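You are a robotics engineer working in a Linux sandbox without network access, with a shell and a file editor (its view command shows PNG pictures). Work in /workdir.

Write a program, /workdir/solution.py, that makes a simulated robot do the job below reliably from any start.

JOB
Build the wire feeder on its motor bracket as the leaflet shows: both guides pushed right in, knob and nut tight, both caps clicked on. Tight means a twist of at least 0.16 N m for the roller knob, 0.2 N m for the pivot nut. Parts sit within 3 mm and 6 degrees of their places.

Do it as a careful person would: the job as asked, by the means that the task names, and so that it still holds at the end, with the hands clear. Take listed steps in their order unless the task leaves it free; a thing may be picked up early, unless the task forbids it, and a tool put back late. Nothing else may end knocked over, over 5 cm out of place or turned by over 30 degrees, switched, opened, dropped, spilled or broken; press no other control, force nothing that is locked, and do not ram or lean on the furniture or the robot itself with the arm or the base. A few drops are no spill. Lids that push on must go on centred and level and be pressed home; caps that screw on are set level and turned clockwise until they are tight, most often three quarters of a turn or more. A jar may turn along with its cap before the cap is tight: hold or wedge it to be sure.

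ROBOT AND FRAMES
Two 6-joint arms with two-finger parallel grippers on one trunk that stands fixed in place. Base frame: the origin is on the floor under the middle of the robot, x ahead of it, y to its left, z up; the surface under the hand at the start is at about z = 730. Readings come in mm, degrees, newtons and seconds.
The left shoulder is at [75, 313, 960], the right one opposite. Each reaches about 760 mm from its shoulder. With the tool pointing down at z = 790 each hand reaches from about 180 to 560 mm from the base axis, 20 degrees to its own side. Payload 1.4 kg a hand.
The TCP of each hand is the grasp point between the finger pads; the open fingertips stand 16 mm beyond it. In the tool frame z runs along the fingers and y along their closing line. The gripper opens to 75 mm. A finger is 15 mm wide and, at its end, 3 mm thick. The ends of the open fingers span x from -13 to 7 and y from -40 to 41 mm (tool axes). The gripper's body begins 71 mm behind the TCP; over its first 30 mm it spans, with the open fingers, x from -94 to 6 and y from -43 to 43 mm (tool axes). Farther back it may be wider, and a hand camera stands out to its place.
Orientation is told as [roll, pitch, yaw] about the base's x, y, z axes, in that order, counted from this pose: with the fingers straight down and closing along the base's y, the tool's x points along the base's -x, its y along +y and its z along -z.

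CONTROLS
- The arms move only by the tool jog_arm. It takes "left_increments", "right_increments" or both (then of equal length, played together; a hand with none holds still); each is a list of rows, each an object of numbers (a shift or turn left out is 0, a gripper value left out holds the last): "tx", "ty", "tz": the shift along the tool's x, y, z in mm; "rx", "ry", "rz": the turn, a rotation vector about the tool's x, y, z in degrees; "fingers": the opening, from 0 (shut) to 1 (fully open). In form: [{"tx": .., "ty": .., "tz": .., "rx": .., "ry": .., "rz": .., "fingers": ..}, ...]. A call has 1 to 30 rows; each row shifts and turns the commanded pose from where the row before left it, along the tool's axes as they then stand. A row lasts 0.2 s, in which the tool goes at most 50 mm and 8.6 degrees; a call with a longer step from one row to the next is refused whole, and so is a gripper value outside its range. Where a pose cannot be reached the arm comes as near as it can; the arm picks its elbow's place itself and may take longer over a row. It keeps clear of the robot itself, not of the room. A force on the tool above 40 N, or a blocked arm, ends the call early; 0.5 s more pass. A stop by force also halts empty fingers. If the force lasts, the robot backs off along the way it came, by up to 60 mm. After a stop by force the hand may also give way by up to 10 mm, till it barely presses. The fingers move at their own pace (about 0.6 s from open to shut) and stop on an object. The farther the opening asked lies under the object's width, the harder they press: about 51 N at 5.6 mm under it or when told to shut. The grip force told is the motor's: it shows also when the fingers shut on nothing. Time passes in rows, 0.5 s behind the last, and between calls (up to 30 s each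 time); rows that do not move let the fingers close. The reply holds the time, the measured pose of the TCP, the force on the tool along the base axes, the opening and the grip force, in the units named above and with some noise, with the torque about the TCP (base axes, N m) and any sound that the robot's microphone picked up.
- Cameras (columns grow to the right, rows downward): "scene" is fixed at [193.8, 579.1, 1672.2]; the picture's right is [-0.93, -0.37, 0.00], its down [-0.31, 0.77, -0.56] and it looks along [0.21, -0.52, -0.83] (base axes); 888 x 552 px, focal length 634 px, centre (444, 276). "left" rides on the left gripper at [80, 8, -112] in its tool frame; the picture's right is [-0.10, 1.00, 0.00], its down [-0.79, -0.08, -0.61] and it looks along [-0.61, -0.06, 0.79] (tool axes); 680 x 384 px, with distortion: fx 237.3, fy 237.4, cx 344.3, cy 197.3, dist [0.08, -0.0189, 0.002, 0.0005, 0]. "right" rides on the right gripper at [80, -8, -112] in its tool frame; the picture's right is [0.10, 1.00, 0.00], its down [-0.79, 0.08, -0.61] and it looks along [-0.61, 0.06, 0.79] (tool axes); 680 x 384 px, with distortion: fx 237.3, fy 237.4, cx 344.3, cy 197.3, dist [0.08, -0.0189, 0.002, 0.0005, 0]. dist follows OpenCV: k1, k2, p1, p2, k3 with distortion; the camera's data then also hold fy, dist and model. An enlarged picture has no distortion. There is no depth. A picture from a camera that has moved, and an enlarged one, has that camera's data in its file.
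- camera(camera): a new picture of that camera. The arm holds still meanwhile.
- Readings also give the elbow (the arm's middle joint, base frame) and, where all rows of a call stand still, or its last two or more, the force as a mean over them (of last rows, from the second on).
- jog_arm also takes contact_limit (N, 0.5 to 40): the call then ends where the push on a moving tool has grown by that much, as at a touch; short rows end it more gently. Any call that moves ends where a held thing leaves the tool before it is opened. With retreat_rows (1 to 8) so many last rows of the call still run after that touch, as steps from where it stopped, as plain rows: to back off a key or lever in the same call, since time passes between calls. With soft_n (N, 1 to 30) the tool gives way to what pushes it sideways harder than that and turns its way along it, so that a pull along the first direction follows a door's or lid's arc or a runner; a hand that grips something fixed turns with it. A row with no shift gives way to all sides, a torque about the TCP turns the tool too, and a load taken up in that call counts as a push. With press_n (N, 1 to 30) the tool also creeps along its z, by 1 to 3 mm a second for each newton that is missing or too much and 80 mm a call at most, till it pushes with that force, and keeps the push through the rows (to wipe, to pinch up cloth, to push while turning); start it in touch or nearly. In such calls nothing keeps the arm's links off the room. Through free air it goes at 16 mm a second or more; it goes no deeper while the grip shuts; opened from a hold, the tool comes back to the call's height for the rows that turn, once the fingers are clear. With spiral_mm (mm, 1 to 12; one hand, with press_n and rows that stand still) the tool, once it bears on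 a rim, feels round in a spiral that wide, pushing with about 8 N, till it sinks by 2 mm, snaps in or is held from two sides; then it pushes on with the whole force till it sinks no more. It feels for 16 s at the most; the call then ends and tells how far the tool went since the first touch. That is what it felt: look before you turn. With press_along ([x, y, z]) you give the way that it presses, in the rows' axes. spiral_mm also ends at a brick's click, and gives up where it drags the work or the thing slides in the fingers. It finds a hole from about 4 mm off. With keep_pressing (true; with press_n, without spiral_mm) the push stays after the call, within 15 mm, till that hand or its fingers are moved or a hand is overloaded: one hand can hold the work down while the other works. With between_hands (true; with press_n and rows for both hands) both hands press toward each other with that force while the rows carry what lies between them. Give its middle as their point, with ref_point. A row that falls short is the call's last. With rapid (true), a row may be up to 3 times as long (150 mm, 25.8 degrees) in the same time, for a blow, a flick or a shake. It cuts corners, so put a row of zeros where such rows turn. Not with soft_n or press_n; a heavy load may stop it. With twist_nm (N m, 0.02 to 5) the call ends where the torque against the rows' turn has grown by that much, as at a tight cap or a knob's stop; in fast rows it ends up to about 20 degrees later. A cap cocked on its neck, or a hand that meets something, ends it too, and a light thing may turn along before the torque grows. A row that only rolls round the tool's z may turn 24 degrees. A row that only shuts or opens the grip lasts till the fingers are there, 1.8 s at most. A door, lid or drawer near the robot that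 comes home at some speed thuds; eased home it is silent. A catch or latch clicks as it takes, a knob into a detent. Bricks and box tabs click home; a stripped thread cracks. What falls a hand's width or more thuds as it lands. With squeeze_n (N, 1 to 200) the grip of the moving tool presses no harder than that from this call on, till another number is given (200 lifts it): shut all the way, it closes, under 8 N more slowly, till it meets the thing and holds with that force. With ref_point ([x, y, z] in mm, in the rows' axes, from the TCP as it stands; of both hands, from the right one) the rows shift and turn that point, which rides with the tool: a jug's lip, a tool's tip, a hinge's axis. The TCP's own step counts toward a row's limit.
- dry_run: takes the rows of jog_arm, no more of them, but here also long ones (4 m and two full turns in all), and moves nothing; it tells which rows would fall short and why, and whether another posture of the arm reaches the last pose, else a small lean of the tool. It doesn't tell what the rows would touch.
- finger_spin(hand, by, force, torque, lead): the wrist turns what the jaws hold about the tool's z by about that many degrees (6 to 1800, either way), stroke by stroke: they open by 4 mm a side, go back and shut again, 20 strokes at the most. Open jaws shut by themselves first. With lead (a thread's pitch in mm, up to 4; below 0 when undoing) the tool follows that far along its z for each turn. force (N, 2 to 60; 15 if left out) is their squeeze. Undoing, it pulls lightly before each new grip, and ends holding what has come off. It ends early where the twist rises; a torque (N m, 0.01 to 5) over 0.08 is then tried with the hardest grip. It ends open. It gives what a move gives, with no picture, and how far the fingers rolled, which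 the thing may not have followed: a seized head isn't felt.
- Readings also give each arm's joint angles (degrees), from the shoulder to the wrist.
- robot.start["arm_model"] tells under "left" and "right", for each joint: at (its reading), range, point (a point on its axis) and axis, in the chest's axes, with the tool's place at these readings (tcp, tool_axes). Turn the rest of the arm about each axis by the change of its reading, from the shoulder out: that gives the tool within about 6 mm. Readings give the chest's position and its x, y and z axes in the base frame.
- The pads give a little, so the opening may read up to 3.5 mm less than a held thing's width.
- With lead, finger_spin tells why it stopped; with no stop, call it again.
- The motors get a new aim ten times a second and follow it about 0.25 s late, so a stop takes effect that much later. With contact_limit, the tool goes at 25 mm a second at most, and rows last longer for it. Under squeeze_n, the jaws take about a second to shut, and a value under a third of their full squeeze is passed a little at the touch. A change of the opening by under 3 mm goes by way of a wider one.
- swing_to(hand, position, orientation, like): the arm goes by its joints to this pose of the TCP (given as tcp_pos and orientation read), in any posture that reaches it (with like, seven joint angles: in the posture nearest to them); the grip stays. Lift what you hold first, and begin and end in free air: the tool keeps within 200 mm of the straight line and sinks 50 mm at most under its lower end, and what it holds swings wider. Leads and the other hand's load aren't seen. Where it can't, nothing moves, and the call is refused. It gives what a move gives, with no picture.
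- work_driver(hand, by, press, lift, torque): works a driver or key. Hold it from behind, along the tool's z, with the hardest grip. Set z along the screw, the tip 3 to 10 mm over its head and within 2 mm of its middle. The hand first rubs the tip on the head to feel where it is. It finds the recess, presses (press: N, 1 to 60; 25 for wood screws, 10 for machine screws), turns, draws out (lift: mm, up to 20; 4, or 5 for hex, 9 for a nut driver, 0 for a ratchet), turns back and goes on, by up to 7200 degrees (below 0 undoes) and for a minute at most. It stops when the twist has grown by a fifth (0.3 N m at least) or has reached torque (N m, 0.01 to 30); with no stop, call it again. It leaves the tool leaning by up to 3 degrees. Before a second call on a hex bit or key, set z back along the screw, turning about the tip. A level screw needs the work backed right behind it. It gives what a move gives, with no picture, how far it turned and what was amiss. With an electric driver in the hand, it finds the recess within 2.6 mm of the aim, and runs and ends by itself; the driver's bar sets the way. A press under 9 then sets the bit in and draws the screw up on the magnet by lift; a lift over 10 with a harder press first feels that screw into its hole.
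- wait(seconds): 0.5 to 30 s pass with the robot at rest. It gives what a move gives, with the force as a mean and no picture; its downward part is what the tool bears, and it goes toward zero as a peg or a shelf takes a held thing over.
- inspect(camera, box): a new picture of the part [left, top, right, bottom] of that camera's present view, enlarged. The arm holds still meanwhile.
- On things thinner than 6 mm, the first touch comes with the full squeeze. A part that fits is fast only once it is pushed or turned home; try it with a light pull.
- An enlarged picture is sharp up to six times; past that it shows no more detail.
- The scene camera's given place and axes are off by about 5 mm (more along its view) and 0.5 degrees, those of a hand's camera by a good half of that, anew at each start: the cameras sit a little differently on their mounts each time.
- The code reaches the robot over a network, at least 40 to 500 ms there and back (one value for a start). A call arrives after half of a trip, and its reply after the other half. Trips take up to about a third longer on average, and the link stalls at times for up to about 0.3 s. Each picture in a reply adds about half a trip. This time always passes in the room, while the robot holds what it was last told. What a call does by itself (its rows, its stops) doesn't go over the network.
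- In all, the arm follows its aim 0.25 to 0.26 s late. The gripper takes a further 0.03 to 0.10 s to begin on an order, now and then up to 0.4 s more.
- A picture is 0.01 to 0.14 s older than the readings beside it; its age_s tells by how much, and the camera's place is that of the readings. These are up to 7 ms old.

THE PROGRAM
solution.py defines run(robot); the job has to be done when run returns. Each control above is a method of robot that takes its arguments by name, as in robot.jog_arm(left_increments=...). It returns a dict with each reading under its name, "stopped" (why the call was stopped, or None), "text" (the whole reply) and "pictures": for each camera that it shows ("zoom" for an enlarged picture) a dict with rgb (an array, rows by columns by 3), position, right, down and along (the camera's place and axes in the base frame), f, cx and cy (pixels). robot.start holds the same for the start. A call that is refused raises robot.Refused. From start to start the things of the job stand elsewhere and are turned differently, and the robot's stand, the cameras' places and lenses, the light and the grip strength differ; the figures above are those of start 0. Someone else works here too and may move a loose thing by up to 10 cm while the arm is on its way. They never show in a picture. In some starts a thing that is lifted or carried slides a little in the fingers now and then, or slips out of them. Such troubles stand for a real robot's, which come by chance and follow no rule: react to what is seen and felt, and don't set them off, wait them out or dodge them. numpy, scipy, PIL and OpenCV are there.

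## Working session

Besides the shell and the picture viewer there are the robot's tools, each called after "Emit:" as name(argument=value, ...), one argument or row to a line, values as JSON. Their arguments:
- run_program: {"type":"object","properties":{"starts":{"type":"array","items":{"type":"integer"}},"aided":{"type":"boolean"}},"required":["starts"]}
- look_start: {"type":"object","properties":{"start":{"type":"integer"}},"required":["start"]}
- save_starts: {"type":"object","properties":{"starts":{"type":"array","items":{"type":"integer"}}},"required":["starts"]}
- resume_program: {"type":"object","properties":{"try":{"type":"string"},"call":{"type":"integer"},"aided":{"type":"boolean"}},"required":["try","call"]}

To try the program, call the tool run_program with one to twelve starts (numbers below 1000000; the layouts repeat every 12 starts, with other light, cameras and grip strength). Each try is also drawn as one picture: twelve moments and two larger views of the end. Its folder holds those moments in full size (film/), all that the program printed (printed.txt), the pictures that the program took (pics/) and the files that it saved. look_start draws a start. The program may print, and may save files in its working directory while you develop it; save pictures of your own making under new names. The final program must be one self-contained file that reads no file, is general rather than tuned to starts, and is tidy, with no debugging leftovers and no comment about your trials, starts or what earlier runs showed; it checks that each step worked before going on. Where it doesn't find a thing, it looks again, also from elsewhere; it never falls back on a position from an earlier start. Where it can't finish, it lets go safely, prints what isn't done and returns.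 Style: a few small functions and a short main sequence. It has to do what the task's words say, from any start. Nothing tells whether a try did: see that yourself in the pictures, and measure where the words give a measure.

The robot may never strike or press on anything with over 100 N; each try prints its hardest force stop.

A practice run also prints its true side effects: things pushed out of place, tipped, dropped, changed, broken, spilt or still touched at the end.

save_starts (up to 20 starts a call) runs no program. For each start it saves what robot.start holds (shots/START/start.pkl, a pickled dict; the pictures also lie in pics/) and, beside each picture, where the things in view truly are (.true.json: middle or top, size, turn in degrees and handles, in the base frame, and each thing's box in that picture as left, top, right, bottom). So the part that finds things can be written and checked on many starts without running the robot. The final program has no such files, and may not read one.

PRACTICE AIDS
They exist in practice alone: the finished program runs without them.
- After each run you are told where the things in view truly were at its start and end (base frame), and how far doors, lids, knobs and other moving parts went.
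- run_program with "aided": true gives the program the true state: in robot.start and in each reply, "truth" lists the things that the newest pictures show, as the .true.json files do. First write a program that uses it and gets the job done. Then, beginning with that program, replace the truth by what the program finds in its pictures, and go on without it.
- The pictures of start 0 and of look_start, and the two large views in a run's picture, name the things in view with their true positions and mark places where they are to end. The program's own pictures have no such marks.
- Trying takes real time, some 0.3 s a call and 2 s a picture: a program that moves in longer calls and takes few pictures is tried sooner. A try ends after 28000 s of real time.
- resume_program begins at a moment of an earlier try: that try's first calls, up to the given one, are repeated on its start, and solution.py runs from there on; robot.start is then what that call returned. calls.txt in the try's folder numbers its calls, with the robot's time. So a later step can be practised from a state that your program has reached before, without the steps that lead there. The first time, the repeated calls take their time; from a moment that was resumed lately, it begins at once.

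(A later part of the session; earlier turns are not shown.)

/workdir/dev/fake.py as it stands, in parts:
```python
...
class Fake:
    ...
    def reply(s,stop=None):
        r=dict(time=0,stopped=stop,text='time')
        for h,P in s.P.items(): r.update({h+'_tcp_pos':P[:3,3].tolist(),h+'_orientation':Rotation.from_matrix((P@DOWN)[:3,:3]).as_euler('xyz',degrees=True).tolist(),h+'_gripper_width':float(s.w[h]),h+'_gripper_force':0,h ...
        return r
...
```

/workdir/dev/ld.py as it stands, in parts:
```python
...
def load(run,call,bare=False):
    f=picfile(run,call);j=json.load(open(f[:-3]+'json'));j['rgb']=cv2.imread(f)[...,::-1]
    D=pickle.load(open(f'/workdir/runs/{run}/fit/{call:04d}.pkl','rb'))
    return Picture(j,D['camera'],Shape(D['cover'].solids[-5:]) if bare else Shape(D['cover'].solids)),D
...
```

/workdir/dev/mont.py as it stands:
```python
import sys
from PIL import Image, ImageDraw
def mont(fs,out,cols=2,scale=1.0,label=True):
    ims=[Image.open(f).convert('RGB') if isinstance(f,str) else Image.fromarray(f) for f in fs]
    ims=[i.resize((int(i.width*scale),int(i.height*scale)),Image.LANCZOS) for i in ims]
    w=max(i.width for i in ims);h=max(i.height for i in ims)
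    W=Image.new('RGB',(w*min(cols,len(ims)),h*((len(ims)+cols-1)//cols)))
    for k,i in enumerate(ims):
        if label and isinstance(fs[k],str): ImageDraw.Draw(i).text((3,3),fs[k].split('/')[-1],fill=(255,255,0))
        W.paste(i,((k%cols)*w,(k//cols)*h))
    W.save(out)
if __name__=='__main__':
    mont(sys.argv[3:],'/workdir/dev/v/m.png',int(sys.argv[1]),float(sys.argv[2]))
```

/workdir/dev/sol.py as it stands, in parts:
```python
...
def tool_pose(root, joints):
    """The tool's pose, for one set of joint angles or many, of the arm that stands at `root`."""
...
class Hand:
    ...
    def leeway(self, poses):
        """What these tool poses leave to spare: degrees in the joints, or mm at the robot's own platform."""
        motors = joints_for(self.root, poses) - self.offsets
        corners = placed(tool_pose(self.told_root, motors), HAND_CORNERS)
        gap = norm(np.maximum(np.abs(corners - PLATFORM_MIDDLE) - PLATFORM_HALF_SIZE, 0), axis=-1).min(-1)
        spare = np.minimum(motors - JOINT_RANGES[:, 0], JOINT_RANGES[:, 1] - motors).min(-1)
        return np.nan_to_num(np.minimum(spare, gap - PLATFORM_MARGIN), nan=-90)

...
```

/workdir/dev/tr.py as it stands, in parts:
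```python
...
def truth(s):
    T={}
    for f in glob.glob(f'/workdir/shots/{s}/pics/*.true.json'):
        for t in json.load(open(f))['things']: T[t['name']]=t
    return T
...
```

View /workdir/dev/v/m.png

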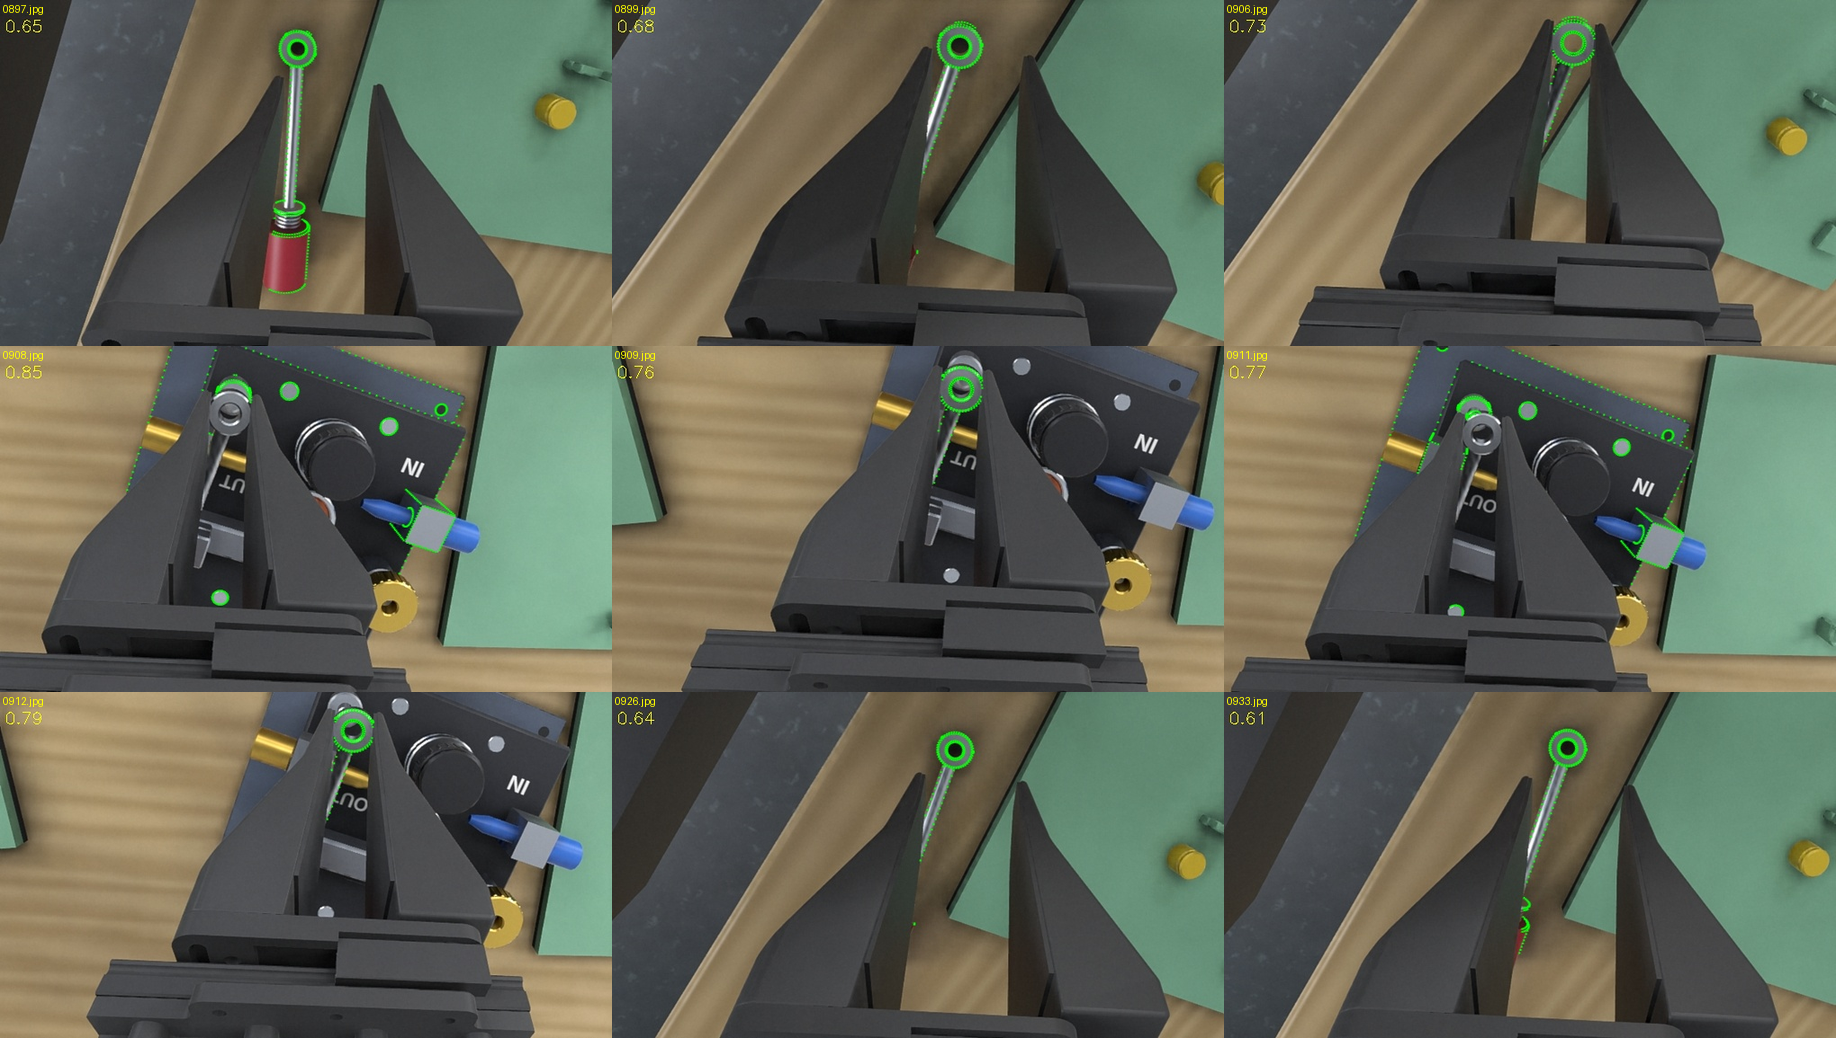

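```bash
cd /workdir/dev && cat ld.py tr.py | head -80; python3 - <<'E'
import tr
for l in range(12):
    T=tr.truth(l)
    print(l,[(k,[round(x) for x in v['centre']],v.get('size'),round(v['yaw'])) for k,v in T.items() if 'leaflet' in k or 'bracket' in k])
print(list(T))
E
```

```text
from dbg import *
from mont import mont
sol.log=lambda *a:print(*[f'{x:.2f}' if isinstance(x,(float,np.floating)) else x for x in a])
def picfile(run,call):
    d=f'/workdir/runs/{run}'
    calls=[int(l.split()[0]) for l in open(d+'/calls.txt') if 'inspect' in l]
    fs=sorted(glob.glob(d+'/pics/*zoom.png'),key=lambda f:int(f.split('/')[-1].split('_')[0]))
    return fs[calls.index(call)-len(calls)]
def load(run,call,bare=False):
    f=picfile(run,call);j=json.load(open(f[:-3]+'json'));j['rgb']=cv2.imread(f)[...,::-1]
    D=pickle.load(open(f'/workdir/runs/{run}/fit/{call:04d}.pkl','rb'))
    return Picture(j,D['camera'],Shape(D['cover'].solids[-5:]) if bare else Shape(D['cover'].solids)),D
def show(ims,cols=2,scale=1): mont([np.ascontiguousarray(i) for i in ims],'/workdir/dev/v/m.png',cols,scale)
PARTS={p.name:p for p in leaflet()}
def refine(make,par,obs,fixed=(),iters=5,reach=1.2,doubt=(5,5,5,5,5,5),hold=0.5):
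    """obs: list of [pic,world pose]"""
    keys=[k for k in par if k not in fixed]
    for it in range(iters):
        sp=reach*(0.3**(it/max(1,iters-1)))
        S=make(**par);SS=[make(**{**par,k:par[k]+1e-4}) for k in keys]
        H=np.eye(len(keys))*hold;g=np.zeros(len(keys));res=[];keep=[]
        for o in obs:
            pic=o[0];C=inv(pic.camera);pose=C@o[1];eye=inv(pose)[:3,3];P,Tn=S.outline(eye);D=[]
            for s in SS:
                Q=s.outline(eye)[0];D.append((Q-P)/1e-4 if Q.shape==P.shape else P*0)
            D=np.array(D);D[:,np.abs(D).max((0,2))>5]=0
            f=~S.hides(P,eye)&~pic.cover.at(C).hides(carry(pose,P),np.zeros(3))&pic.shows(pic.project(carry(pose,P)))
            if f.sum()<10: continue
            px=pic.project(carry(pose,P[f]));al=unit(pic.project(carry(pose,P[f]+.1*Tn[f]))-px)
            e=EdgeSearch(pic,(P[f],px,al[:,::-1]*[1,-1]),pose,sp*2);gaps,w,J=e.match(pose,sp*.6)
            J=np.c_[J,np.einsum('ni,kni->nk',J[:,:3],D[:,f])]
            A=(J.T*w)@J;A[:6,:6]+=np.diag(.05/np.square(o[2] if len(o)>2 else doubt));b=(J.T*w)@gaps;res.append((np.sqrt((w*gaps**2).sum()/w.sum()),np.minimum(2*w,1).mean()))
            Ai=inv(A[:6,:6]);H+=A[6:,6:]-A[6:,:6]@Ai@A[:6,6:];g+=b[6:]-A[6:,:6]@Ai@b[:6];keep.append((o,Ai,A[:6,6:],b[:6]))
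        d=np.linalg.solve(H,g)
        for o,Ai,C,b in keep: o[1]=o[1]@from_step(Ai@(b-C@d))
        for k,v in zip(keys,d): par[k]+=v
    print('rms,q',np.mean(res,0),' '.join(f'{k}={v:.2f}' for k,v in par.items()))
    return par
import re,inspect
def lines(run): return [(int(m[1]),m[2]) for l in open(f'/workdir/runs/{run}/o.txt') if (m:=re.match(r'\[(\d+)\] (.*)',l))]
def defaults(f): return {k:v.default for k,v in inspect.signature(f).parameters.items()}
BR=bracket_shape()
def pairs(runs,name,hmax):
    """(picture, seat pose, fitted pose) while the part is on its post"""
    out=[]
    for r in runs:
        cur=b=None
        for c,l in lines(r):
            if l.startswith('CHECKPOINT'): cur=[k for k in PARTS if k in l][0]
            if l.startswith('bracket'): b=c
            if cur and name in cur and (l.startswith('seated') or l.startswith('off ') and float(l.split(']')[1].split()[0])<hmax):
                try: p,D=load(r,b);p2,D2=load(r,b+1)
                except Exception: continue
                T,q=best_fit(BR,[D['T']],p,2,(3,)*6)
                out.append((p2,T@PARTS[cur].seat,D2['T'],r,b+1,l.startswith('seated')))
    return out
import json,glob,pickle
names=['feed motor bracket','inlet guide','outlet guide','drive roller','roller knob','pressure arm','pivot nut','pressure bearing','bearing cap','tension lever','lever cap']
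def truth(s):
    T={}
    for f in glob.glob(f'/workdir/shots/{s}/pics/*.true.json'):
        for t in json.load(open(f))['things']: T[t['name']]=t
    return T
if __name__=='__main__':
  for n in names:
    print(n)
    for s in range(12):
        t=truth(s).get(n)
        if t: print('  ',s,t['centre'],t['yaw'],t['tilt'],t['foot_top_z'])
  for s in range(12):
    d=pickle.load(open(f'/workdir/shots/{s}/start.pkl','rb'))
    print(s,d['left_tcp_pos'],d['right_tcp_pos'],d['chest position'],d['pictures']['scene']['position'],d['pictures']['scene']['f'],d['pictures']['left']['f'],d['pictures']['left']['cx'],d['pictures']['left']['dist'][:2])
0 [('feed motor bracket', [394, -7, 781], [170.0, 160.0, 102.0], 84)]
1 [('feed motor bracket', [463, -117, 781], [170.0, 160.0, 102.0], -87)]
2 [('feed motor bracket', [404, -28, 781], [170.0, 160.0, 102.0], -102)]
3 [('feed motor bracket', [415, -29, 781], [170.0, 160.0, 102.0], 42), ('wire feeder leaflet', [707, 38, 863], [420.0, 193.0, 265.0], -90)]
4 [('feed motor bracket', [363, -101, 781], [170.0, 160.0, 102.0], -83), ('wire feeder leaflet', [714, -79, 863], [420.0, 193.0, 265.0], -89)]
5 [('feed motor bracket', [482, -23, 781], [170.0, 160.0, 102.0], -92)]
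6 [('feed motor bracket', [422, -55, 781], [170.0, 160.0, 102.0], -45)]
7 [('feed motor bracket', [508, -21, 781], [170.0, 160.0, 102.0], -80)]
8 [('feed motor bracket', [361, 54, 781], [170.0, 160.0, 102.0], 18), ('wire feeder leaflet', [698, -44, 863], [420.0, 193.0, 265.0], -93)]
9 [('feed motor bracket', [410, -110, 781], [170.0, 160.0, 102.0], -90), ('wire feeder leaflet', [740, -138, 863], [420.0, 193.0, 265.0], -89)]
10 [('feed motor bracket', [425, 26, 781], [170.0, 160.0, 102.0], -78)]
11 [('feed motor bracket', [426, -57, 781], [170.0, 160.0, 102.0], -83)]
['feed motor bracket', 'drive roller', 'inlet guide', 'outlet guide', 'pressure arm', 'pressure bearing', 'tension lever', 'roller knob', 'pivot nut', 'bearing cap', 'lever cap', 'roller parts board', 'lever parts board']
```

View /workdir/runs/037_start38/film.png

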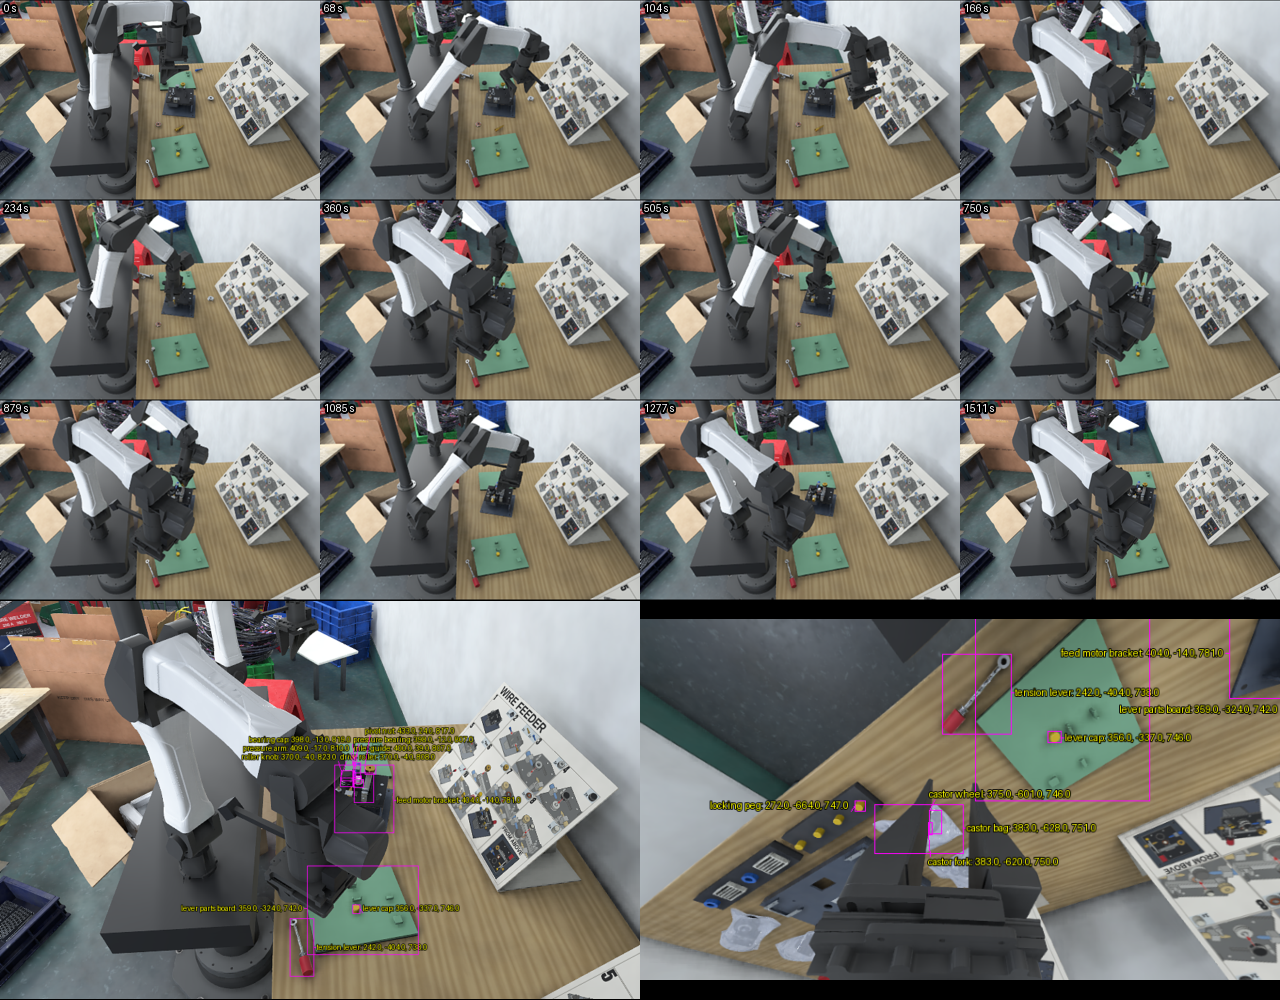

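```bash
cd /workdir/dev && cat jg.py; python3 - <<'E'
from ld import *
run='037_start38'
b=pickle.load(gzip.open(f'../runs/{run}/ck_913.pkl','rb'))[0]
h=b.hands[1]
print(b.bracket, h.offsets, h.root)
for l in open(f'../runs/{run}/jog.txt'):
    j=json.loads(l)
    if 905<=j[0]<=914:
        T=tool_pose(h.root,np.array(j[6])+h.offsets)
        print(j[0],j[6],T[:3,3],'z',T[:3,2],'x',T[:3,0],'leeway',h.leeway(T), 'ordered',j[5])
        print('   told',tool_pose(h.told_root,np.array(j[6]))[:3,3],tool_pose(h.told_root,np.array(j[5]))[:3,3])
print(b.hands[0].pose)
E
grep -n "^91[0-3]" ../runs/037_start38/calls.txt | cut -c1-600; grep '\] bracket' ../runs/037_start38/o.txt | awk '{s=$0; gsub(/[\[\]]/," ",s); split(s,a," "); if (a[4]*a[4]+a[5]*a[5]>16) print}' | cut -c1-100
```

```text
import sys,json,numpy as np
np.set_printoptions(precision=2,suppress=True,linewidth=200,formatter={'float':lambda x:f'{x:6.2f}'})
a0=int(sys.argv[2]) if len(sys.argv)>2 else 0;a1=int(sys.argv[3]) if len(sys.argv)>3 else 1e9
for l in open(f'/workdir/runs/{sys.argv[1]}/jog.txt'):
    c,h,t,n,a,o,m,w,F,T,x=json.loads(l);a,o,m=map(np.array,(a,o,m))
    if a0<=c<=a1: print(c,h[0],n,'mv',m-a,'lag',o-m,F,*x)
[[ -0.29   0.96   0.01 402.73]
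 [ -0.96  -0.29   0.   -15.47]
 [  0.01  -0.01   1.   728.9 ]
 [  0.     0.     0.     1.  ]] [-0.28 -0.06  1.31  1.05 -1.63 -0.2 ] [  69.35 -295.17  963.68]
905 [-38.804, 20.74, 137.036, 33.381, 15.788, -13.479] [ 226.54 -357.44  787.03] z [-0.02  0.33 -0.94] x [-0.58  0.77  0.28] leeway 10.605542020094418 ordered [-38.836, 20.44, 136.062, 34.792, 15.705, -13.196]
   told [ 230.9 -366.7  784.2] [ 232.62 -368.77  788.12]
907 [32.216, 54.107, 61.79, 82.276, 14.751, -31.496] [345.85 -51.83 857.27] z [-0.41  0.01 -0.91] x [-0.91  0.03  0.41] leeway 5.724000000000018 ordered [32.407, 54.51, 61.883, 82.115, 14.732, -31.923]
   told [341.5 -46.3 855.9] [340.19 -45.39 852.88]
910 [31.868, 59.724, 53.555, 85.981, 16.678, -28.719] [356.01 -44.11 851.03] z [-0.44  0.04 -0.9 ] x [-0.9  -0.    0.44] leeway 2.0190000000000055 ordered [31.48, 61.283, 53.048, 86.5, 17.487, -28.729]
   told [351.4 -38.8 849.6] [349.97 -40.19 842.83]
913 [31.594, 61.271, 51.477, 85.826, 17.634, -29.024] [361.61 -39.55 846.73] z [-0.44  0.06 -0.9 ] x [-0.9   0.    0.44] leeway 2.1740000000000492 ordered [31.594, 61.271, 51.477, 85.826, 17.634, -29.024]
   told [357.  -34.3 845.5] [357.  -34.3 845.5]
914 [31.564, 60.774, 49.603, 85.692, 17.553, -29.041] [369.82 -35.04 854.03] z [-0.4   0.08 -0.91] x [-0.92 -0.01  0.4 ] leeway 2.3079999999999927 ordered [31.569, 59.658, 48.979, 86.5, 17.615, -28.996]
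   told [365.1 -29.8 853.2] [366.36 -28.83 863.77]
[[ -0.77  -0.64   0.01 232.68]
 [ -0.64   0.77  -0.   439.9 ]
 [ -0.01  -0.01  -1.   962.14]
 [  0.     0.     0.     1.  ]]
910:910 1163.8 s jog_arm
911:911 1163.9 s inspect
912:912 1164.5 s inspect
913:913 1166.1 s jog_arm
[6] bracket left [ 4.72 11.9   6.43  0.44 -0.77 -0.38] 0.84
[20] bracket right [-12.56 -12.26   2.22   0.23   2.53   0.82] 0.82
[150] bracket right [-3.97 -2.04  0.33  0.11  0.55  0.02] 0.81
[313] bracket left [ 4.66  0.21 -2.24 -0.37 -0.97  0.03] 0.88
[338] bracket right [-4.87 -2.52 -1.51 -0.58  1.15  0.48] 0.73
[633] bracket left [-1.1   4.33  1.35  0.36  0.16  0.14] 0.79
[637] bracket left [ 0.1  -4.06 -0.52 -0.38  0.09 -0.23] 0.86
[814] bracket left [ 2.85  4.12  0.63  1.12 -0.49 -0.15] 0.84
[911] bracket right [-5.46  4.79 -0.59 -0.24 -0.09 -0.32] 0.77
```

```bash
cd /workdir/dev && ./rg 037_start44 728 856 | head -70; python3 jg.py 037_start44 836 853 | cut -c1-330
```

```text
[730] CHECKPOINT pressure bearing t 938.00 cpu 83.50
[732] seated pressure bearing [-0.12 0.33 -0.38 -0.31 -0.13 -0. ] 0.86
[732] CHECKPOINT bearing cap t 938.00 cpu 84.12
[732] plan bearing cap 10.16 direct 10.16 here 2.58 1 spin 180 tilt 22.50 3
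[735] loose bearing cap [ 248.94 -238.13 753.65] [ 0.8 -0. -0.6] moved [ 7.67 -9.43 17.59] 0.00
[735] TROUBLE the bearing cap is not where it was
[735] CHECKPOINT bearing cap t 945.70 cpu 84.96
[739] blob [ 224.83 -289.04 744. ] [('bearing cap', 0.76)]
[739] plan bearing cap 24.86 direct 26.26 here 4.37 1 spin 165 tilt 30.00 2
[742] loose bearing cap [ 226.02 -287.88 733.28] [-0.31 -0.09 0.95] moved [-3.63 0.89 -1.19] 0.80
[742] plan bearing cap 21.72 direct 21.72 here 2.99 0 spin 210 tilt 37.50 3
[747] loose bearing cap [ 231.37 -292.35 740.68] [-0.31 0.03 0.95] moved [ 5.35 -4.47 7.4 ] 0.77
[747] plan bearing cap 11.76 direct 11.76 here 3.25 0 spin 225 tilt 30.00 4
[749] near [-1.59 -0.95 -0.12] 0.77
[751] at grip [ 0.77 -1.29 -1.85 0.04 0.08 -0.15]
[752] at grip [ 0.21 -1.81 1.16 0.48 0.23 0.02]
[753] at grip [-0.12 0.6 -1.03 -0.26 -0.01 -0.13]
[754] closed 13.00 50.70
[756] held bearing cap [-5.07 0.18 20.72] [ 0.25 0.18 -1.63 -0.1 -5.71 -0. ] 0.58
[756] seat cost 10.01
[759] held bearing cap [-5.38 0.14 21.34] [-0.1 -0.04 -0.68 -0.02 0.76 -0. ] 0.67
[759] off [ 2.9 -1.78] 20.50 [0.29 0.05 0.21] [0.1, 0.2, 1.8]
[762] held bearing cap [-7.53 0.74 20.09] [ 2.48 0.6 -0.18 -0.03 -5.75 -0.01] 0.57
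[762] off [2.23 1.27] 12.73 [ 2.53 -5.06 -0.53] [0.4, 0.2, 2.1]
[765] held bearing cap [-6.13 0.7 21.37] [-1.9 -0.05 -0.08 0.2 1.44 0. ] 0.59
[765] off [-3.16 -3.04] 13.07 [-0.82 1.46 -0.12] [-1.2, 0.6, 0.5]
[768] held bearing cap [-6.18 0.55 21.93] [-0.3 -0.15 -0.47 0.13 1.27 0. ] 0.58
[768] off [-3.18 -2.88] 12.01 [-1.38 2.18 -0.12] [5.0, -0.9, -0.3]
[771] held bearing cap [-6.18 0.17 21.98] [-0.04 -0.38 -0.03 0.07 1.41 0. ] 0.69
[771] off [-1.28 -1. ] 11.96 [-1.16 1.99 0.07] [5.5, -1.5, -0.2]
[774] held bearing cap [-7.3 0.84 22.1 ] [ 0.84 0.67 -0.76 0.02 -4.18 0.03] 0.61
[774] off [-0.04 0.8 ] 11.13 [ 1.77 -3.47 -0.08] [4.7, -0.1, -1.0]
[777] held bearing cap [-8.74 0.91 21.6 ] [ 1.42 0.07 -0.54 0.04 -3.77 0.03] 0.54
[777] off [1.28 0.56] 10.41 [ 1.81 -2.98 0.25] [-7.6, 2.3, 3.8]
[780] held bearing cap [-8.95 0.89 22.19] [-0.25 -0.02 -0.57 0.15 0.57 -0. ] 0.55
[780] off [ 0.8 -0.02] 9.86 [-0.2 0.6 0.45] [-5.5, 0.7, 4.2]
[783] held bearing cap [-8.35 0.7 22.78] [-0.84 -0.19 -0.02 0.15 5.9 -0.06] 0.54
[783] off [-0.97 -0.48] 9.78 [-3.04 6.18 0.43] [4.8, -0.2, 7.7]
[786] held bearing cap [-8.54 0.74 22.48] [ 0.33 0.03 0.12 0.01 -1.05 -0. ] 0.57
[786] off [-0.98 0.27] 9.66 [ 0.62 -0.42 0.55] [4.9, -1.1, 7.0]
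[789] held bearing cap [-8.78 0.91 22.2 ] [ 0.36 0.17 0.07 -0. -3.9 0.06] 0.54
[789] off [-0.16 0.31] 10.47 [ 2.39 -3.32 0.24] [-4.6, 1.1, 1.2]
[792] held bearing cap [-7.68 0.67 23.42] [-1.64 -0.24 -0.16 0.09 8.05 -0.07] 0.53
[792] off [-0.93 -1.15] 10.07 [-4.16 7.46 0.16] [-5.0, 1.3, 3.0]
[795] held bearing cap [-8.32 0.88 23.37] [ 0.57 0.2 -0.32 -0.14 -4.61 0.07] 0.63
[795] off [1.87 2.29] 9.03 [ 2.22 -4.35 0.32] [5.8, -1.1, -0.4]
[798] held bearing cap [-8.89 0.65 22.78] [ 0.81 -0.23 0.1 0.12 -1.36 -0. ] 0.55
[798] off [ 2.42 -0.54] 9.81 [ 0.94 -1.9 -0.05] [-6.6, 1.5, 1.9]
[801] held bearing cap [-9.11 0.68 23.23] [-0.12 0.03 -0.49 0.12 0.14 -0. ] 0.55
[801] off [ 2.71 -0.26] 9.26 [ 0.22 -0.68 0.16] [-4.8, 1.3, 0.6]
[804] held bearing cap [-9.35 0.63 23.06] [ 0.29 -0.06 -0.02 0.07 -0.82 -0. ] 0.55
[804] off [2.74 0.12] 9.21 [ 0.56 -1.43 -0.04] [-7.9, 1.5, 1.5]
[807] held bearing cap [-9.2 0.64 22.87] [ 0.02 0.02 0.24 0.06 -0.27 -0. ] 0.56
[807] off [2.9 0.3] 9.40 [ 0.43 -0.89 -0.03] [-8.1, 1.8, 1.2]
[810] held bearing cap [-9.22 0.66 22.73] [ 0.1 0.02 0.09 0.06 -0.28 -0. ] 0.56
[810] off [3.1 0.4] 9.35 [ 0.31 -0.71 0.13] [1.6, -0.3, 2.1]
[813] held bearing cap [-9.06 0.62 22.52] [ 0.03 -0.03 0.27 0.02 -0.21 -0. ] 0.55
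[813] off [3.09 0.49] 9.64 [ 0.4 -0.81 0.13] [0.0, 0.0, 1.8]
[816] held bearing cap [-9.98 0.76 22.25] [ 0.86 0.13 -0.42 0.22 -4.52 0.12] 0.55
[816] off [3.83 1.18] 8.89 [ 2.89 -4.6 0.24] [-0.2, -0.4, 2.2]
[819] held bearing cap [-10.03 0.84 22.32] [-0.01 0.07 -0.09 0.25 0.15 0. ] 0.58
[819] off [4.05 1.15] 8.66 [0.21 0.03 0.59] [-2.4, 1.1, 3.7]
[822] held bearing cap [-10.16 0.89 20.9 ] [ 1.11 0.08 0.9 0.21 -4.37 0.17] 0.58
[822] off [4.72 2.07] 9.15 [ 1.74 -3.17 1.1 ] [-0.2, 3.3, 5.2]
[825] held bearing cap [-9.47 0.78 19.7 ] [ 0.49 -0.07 1.3 -0.11 -0.11 -0. ] 0.59
[825] off [5.08 2.3 ] 10.33 [ 0.37 -1.03 0.01] [-3.0, 2.5, 4.6]
[828] held bearing cap [-9.13 0.87 19.09] [ 0.26 0.1 0.64 -0.15 -0.41 -0. ] 0.57
[828] off [5.48 2.28] 11.07 [ 0.14 -1.13 0.09] [0.5, 1.2, 2.7]
[831] held bearing cap [-9.39 0.99 18.05] [ 0.97 0.14 0.45 0.24 -5.82 0.16] 0.53
[831] off [5.54 2.47] 11.72 [ 3.11 -5.75 0.43] [1.7, 2.0, 3.4]
836 l 4 mv [  0.80   6.36  -7.17  10.50  -4.38  -7.39] lag [ -0.38   2.03   0.03  -2.06  -0.18  -0.68] [-7.1, 4.3, 10.0]
840 l 7 mv [ -0.13   3.83  -5.71   0.70  -5.83  -5.64] lag [ -0.35   3.69   0.64   0.71   2.60  -1.38] [-7.2, 3.3, 16.8]
841 l 1 mv [  0.08  -0.41   0.21  -0.20  -0.35   0.47] lag [ -0.08   0.41  -0.21   0.20   0.35  -0.47] [3.7, 3.8, 5.2]
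842 l 23 mv [-52.43   6.54 -23.94 -40.05  49.39  68.31] lag [  1.02   2.12  -4.83   3.51  -0.03   0.54] [-3.4, 9.5, 3.3]
843 l 5 mv [  0.25   0.25  -0.15  -0.09  -0.95   0.43] lag [  0.98   3.40  -4.28   2.37  -0.04   0.73] [-1.6, 4.2, 5.3]
844 l 1 mv [ -0.17  -1.31   2.66  -2.17   0.00  -0.20] lag [  0.17   1.31  -2.66   2.17   0.00   0.20] [4.9, -8.1, 3.1]
845 l 1 mv [ -0.79  -0.10   1.25  -0.59   0.03   0.13] lag [  0.96   1.41  -3.91   2.76  -0.03   0.08] [-0.9, 3.9, -0.2]
846 l 3 mv [ -0.04  -0.57  -0.47   3.32  -3.12   0.18] lag [  1.10   1.64  -5.73   4.09  -1.18   0.43] [0.6, 1.1, 0.3]
847 l 1 mv [ -0.43   0.18   0.48  -0.27   0.02  -0.01] lag [  0.00   0.00   0.00   0.00   0.00   0.00] [1.9, -4.2, 0.4]
848 l 30 mv [ 97.65 -71.53  67.41  11.21  12.86 -94.01] lag [  0.27  -0.68   0.54   0.70   0.93  -0.21] [4.4, 1.2, 1.4]
849 l 4 mv [ 13.03  -5.24   1.28  11.56   2.63 -12.96] lag [  0.28  -0.37   0.20   0.69   0.53  -0.08] [0.6, -0.3, -1.5]
850 r 10 mv [ 36.86 -25.27  22.92   1.40  -0.25   1.64] lag [  0.00   0.00   0.00   0.00   0.00   0.00] [1.4, -1.4, 1.8]
851 r 3 mv [  0.03  -0.03   0.01   0.01   0.00  -0.03] lag [  0.00   0.00   0.00   0.00   0.00   0.00] [2.7, -1.1, 0.2]
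852 r 3 mv [ -0.00   0.08  -0.03   0.05   0.00   0.00] lag [  0.00   0.00   0.00   0.00   0.00   0.00] [2.2, -1.4, 0.1]
853 r 3 mv [  0.00   0.00   0.02  -0.02   0.00   0.00] lag [  0.00   0.00   0.00   0.00   0.00   0.00] [1.4, -1.0, 1.7]
```

```bash
cd /workdir/dev && python3 mont.py 3 0.9 ../runs/037_start44/fit/{0739,0742,0747,0749,0756,0759,0780,0810,0831}.jpg; ./rg 037_start44 832 856 | head -30; python3 - <<'E'
from ld import *
run='037_start44'
b=pickle.load(gzip.open(f'../runs/{run}/ck_850.pkl','rb'))[0]
for h in b.hands: print(h.reply['text'][:1200], h.motors,h.leeway(h.pose),h.pose)
E
```

```text
[834] held bearing cap [-9.27 1.42 16.73] [ 1.03 0.46 0.81 0.03 -6.84 0.18] 0.48
[835] held bearing cap [-2.85 0.47 22.89] [-7.63 -0.44 2.84 -0.03 29.33 -0.86] 0.55
[835] off [3.46 1.86] 17.60 [ 3.34 -5.61 1.14] [-5.8, 2.5, 4.7]
[838] held bearing cap [-8.94 1.18 14.93] [ 1.48 -0.21 1.1 0.09 -5.1 0.18] 0.49
[839] held bearing cap [-2.46 0.58 22.11] [-7.84 -0.73 3.73 0.11 35.93 -1.1 ] 0.54
[839] off [5.92 2.06] 25.84 [ 3.05 -3.45 1.07] [-7.1, 4.3, 10.0]
[840] short [-0.24 2.68 1.07 4.03 3.11 -0.93]
[841] TROUBLE something is in the way of the left hand
[841] CHECKPOINT bearing cap t 1050.10 cpu 110.26
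[846] short [ 1. 0.58 -5.25 3.77 -0.73 0.01]
[847] TROUBLE the left hand fell short
[847] CHECKPOINT bearing cap t 1061.20 cpu 110.43
[850] TROUBLE the right hand fell short
[850] CHECKPOINT bearing cap t 1072.00 cpu 110.55
[851] TROUBLE the right hand fell short
[851] CHECKPOINT bearing cap t 1073.20 cpu 110.64
[852] TROUBLE the right hand fell short
[852] CHECKPOINT bearing cap t 1074.30 cpu 110.71
[853] TROUBLE the right hand fell short
[853] CHECKPOINT bearing cap t 1075.50 cpu 110.79
[854] TROUBLE the right hand fell short
[854] CHECKPOINT bearing cap t 1076.60 cpu 110.87
[855] TROUBLE the right hand fell short
[855] CHECKPOINT bearing cap t 1077.80 cpu 110.94
[856] TROUBLE the right hand fell short
[856] CHECKPOINT bearing cap t 1078.90 cpu 111.02
time: 1069.5
left_tcp_pos: [230.6, 449.8, 960.0]
left_orientation: [0.8, -2.8, 39.4]
left_force: [0.6, -0.3, -1.5]
left_torque: [0.02, -0.09, 0.03]
left_gripper_width: 22.9
left_gripper_force: 0.1
left_joint angles: [-40.6, -2.6, 0.0, 111.3, 68.4, 90.7, -1.1]
left_elbow: [66.2, 305.0, 1223.9]
right_tcp_pos: [238.1, -436.6, 959.8]
right_orientation: [1.5, 0.1, -42.6]
right_force: [0.1, 0.2, -0.3]
right_torque: [-0.01, -0.05, -0.07]
right_gripper_width: 26.4
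right_gripper_force: 0.1
right_joint angles: [-39.2, -0.6, 0.0, 109.8, 70.8, 88.5, 3.4]
right_elbow: [72.8, -310.8, 1223.9]
left joints allow a turn about the tool's z of: [120.0, -130.0]
chest position: [-0.0, -0.1, 960.0]
chest axes: [[1.0, 0.0, 0.0], [0.0, 1.0, 0.0], [0.0, 0.0, 1.0]] [ 40.52  -2.64 111.31  68.52   0.75  -1.12] 19.48244665678928 [[ -0.77  -0.64   0.01 234.62]
 [ -0.64   0.77  -0.   440.5 ]
 [ -0.01  -0.01  -1.   958.95]
 [  0.     0.     0.     1.  ]]
time: 1072.0
left_tcp_pos: [230.4, 450.0, 960.1]
left_orientation: [0.8, -2.8, 39.4]
left_force: [-0.2, -1.1, -0.5]
left_torque: [-0.02, -0.09, 0.02]
left_gripper_width: 22.9
left_gripper_force: 0.0
left_joint angles: [-40.6, -2.6, 0.0, 111.3, 68.5, 90.7, -1.2]
left_elbow: [66.2, 305.0, 1223.9]
right_tcp_pos: [175.4, -299.0, 941.0]
right_orientation: [1.3, -0.5, -4.1]
right_force: [1.4, -1.4, 1.8]
right_torque: [0.06, -0.06, 0.0]
right_gripper_width: 26.4
right_gripper_force: 0.1
right_joint angles: [-2.1, -25.8, 0.0, 133.1, 72.1, 88.7, 2.0]
right_elbow: [-35.0, -296.9, 1197.9]
right hand out of reach, approached as far as the arm can: row 9 (row 9: the arm would meet the robot's body; short by 16.0 mm and 5.0 degrees)
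right joints allow a turn about the tool's z of: [110.0, -120.0]
chest position: [-0.0, -0.1, 960.0]
chest axes: [[1.0, 0.0, 0.0], [0.0, 1.0, 0.0], [0.0, 0.0, 1.0]] [ -2.11 -25.76 133.19  72.03   1.28  -1.99] 15.970811851096613 [[  -1.      0.03    0.01  171.24]
 [   0.03    1.      0.   -304.44]
 [  -0.01    0.     -1.    939.83]
 [   0.      0.      0.      1.  ]]
```

View /workdir/dev/v/m.png

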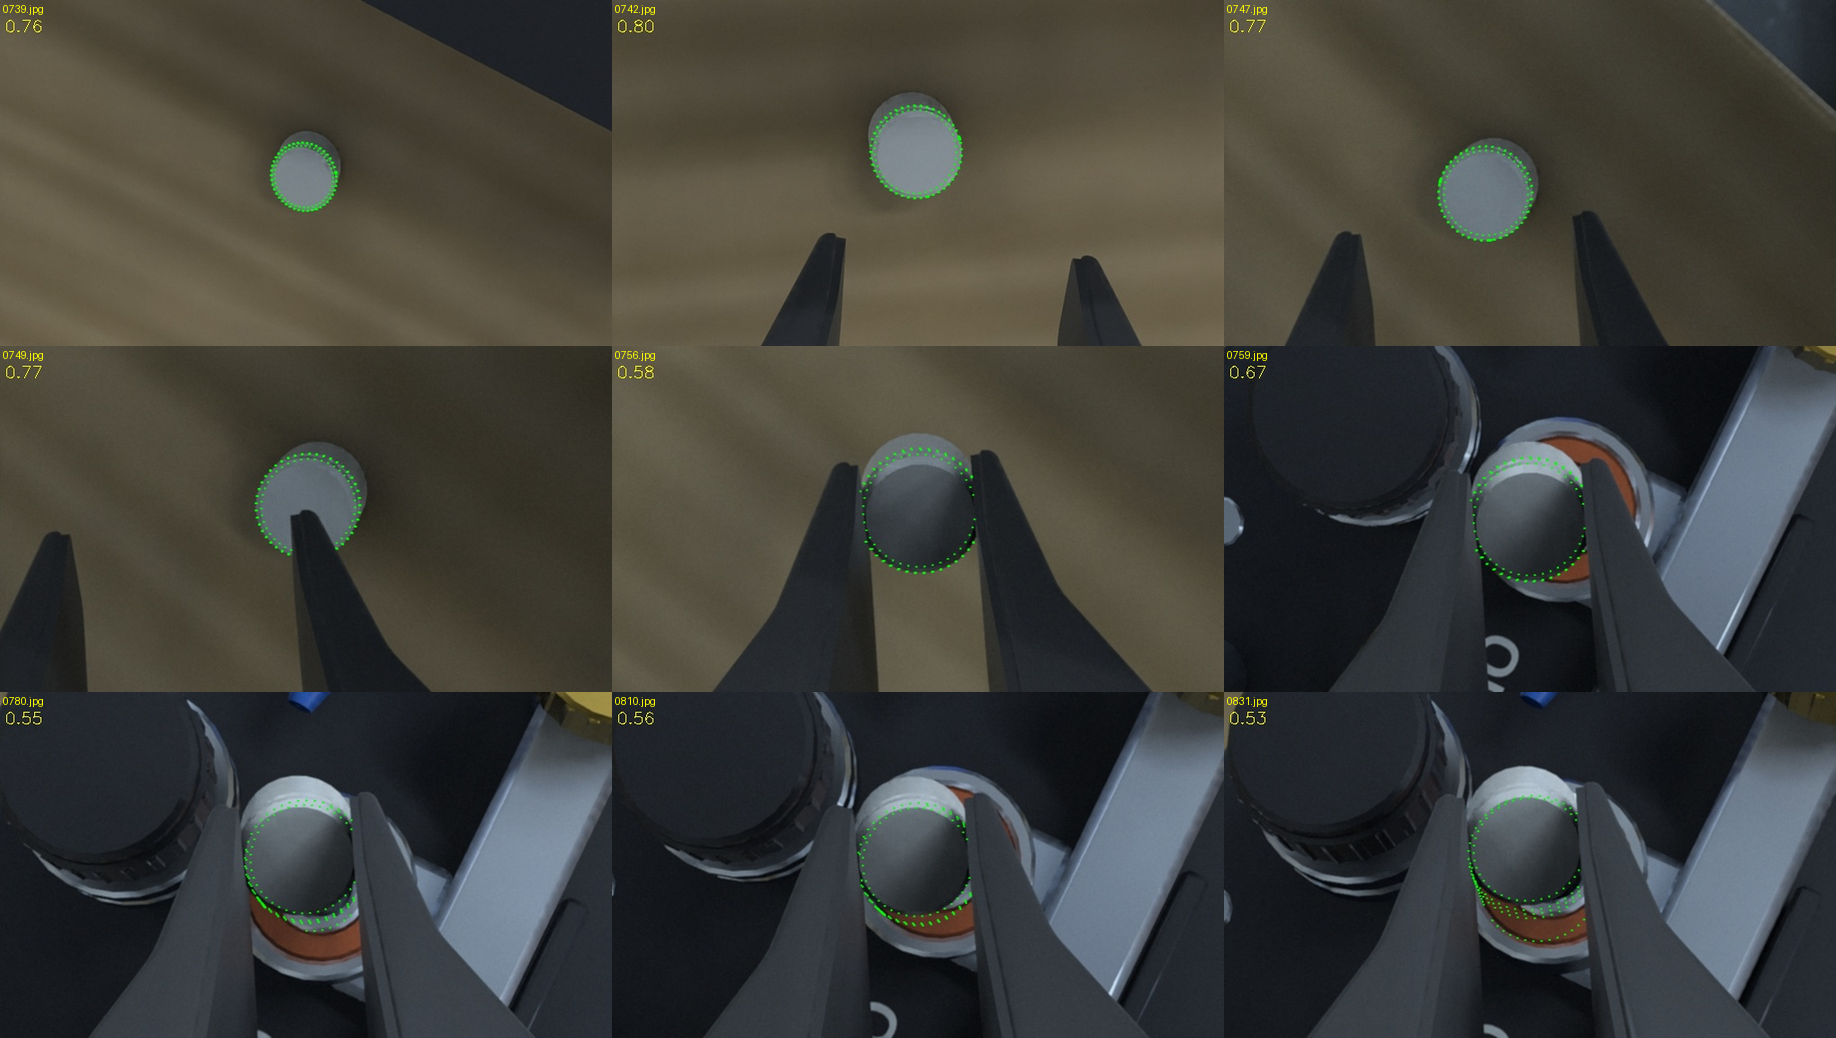

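```bash
cd /workdir/dev && grep -h "SAID" ../runs/03[3-7]*/o.txt | grep -v "heard: snap'\]" | sed 's/^\[[0-9]*\] //; s/[0-9.]\+/N/g' | cut -c1-170 | sort | uniq -c; ./rg 037_start40 785 830 | head -40; python3 mont.py 3 0.9 $(ls ../runs/037_start40/fit/*.jpg | awk -F/ '{n=substr($NF,1,4)+0} n>=790 && n<=830' | head -9)
```

```text
      1 SAID ['heard: snap', 'stops so far: N, the hardest at N N']
      3 SAID ['heard: thud', 'stopped in row N (left hand): the held thing left the tool; the commanded pose is now the measured one']
      1 SAID ['heard: thud', 'stops so far: N, the hardest at N N']
      1 SAID ['stopped in row N (left hand): the held thing left the tool; the commanded pose is now the measured one']
      1 SAID ['stopped in row N (right hand): the force on the tool passed its limit at N N (the readings are from after the stop); the commanded pose is now the measured one']
      3 SAID ['stopped in row N (right hand): the held thing left the tool; the commanded pose is now the measured one']
      4 SAID ['stops so far: N, the hardest at N N', 'stopped in row N (right hand): the force on the tool passed its limit at N N (the readings are from after the stop); the com
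    685 SAID ['stops so far: N, the hardest at N N']
      3 SAID ['the left forearm leant on something, up to N N']
[791] plan pressure bearing 32.19 direct inf here 2.95 1 spin 0 tilt -52.50 2
[795] loose pressure bearing [176.38 104.47 748.47] [ 1. -0. 0.01] moved [0.12 9.72 0.14] 0.34
[795] plan pressure bearing 29.33 direct inf here 0.57 1 spin 0 tilt -60.00 4
[797] near [-1.52 -0.1 0.12] 0.53
[799] at grip [-0.49 0.04 0.21 -0.18 0.09 -0.12]
[800] closed 0.00 39.10
[801] TROUBLE the fingers missed the pressure bearing
[801] CHECKPOINT pressure bearing t 1067.00 cpu 91.89
[801] plan pressure bearing 33.36 direct inf here 2.90 0 spin 0 tilt -60.00 4
[805] loose pressure bearing [170.11 99.1 747.65] [ 0.98 -0.09 0.16] moved [-4.75 -5.26 -0.89] 0.15
[805] TROUBLE the pressure bearing is not where it was
[805] CHECKPOINT pressure bearing t 1084.50 cpu 99.40
[823] blob [181.42 83.86 744. ] [('pressure bearing', 0.37)]
[824] blob [181.42 83.86 744. ] [('tension lever', 0.04)]
```

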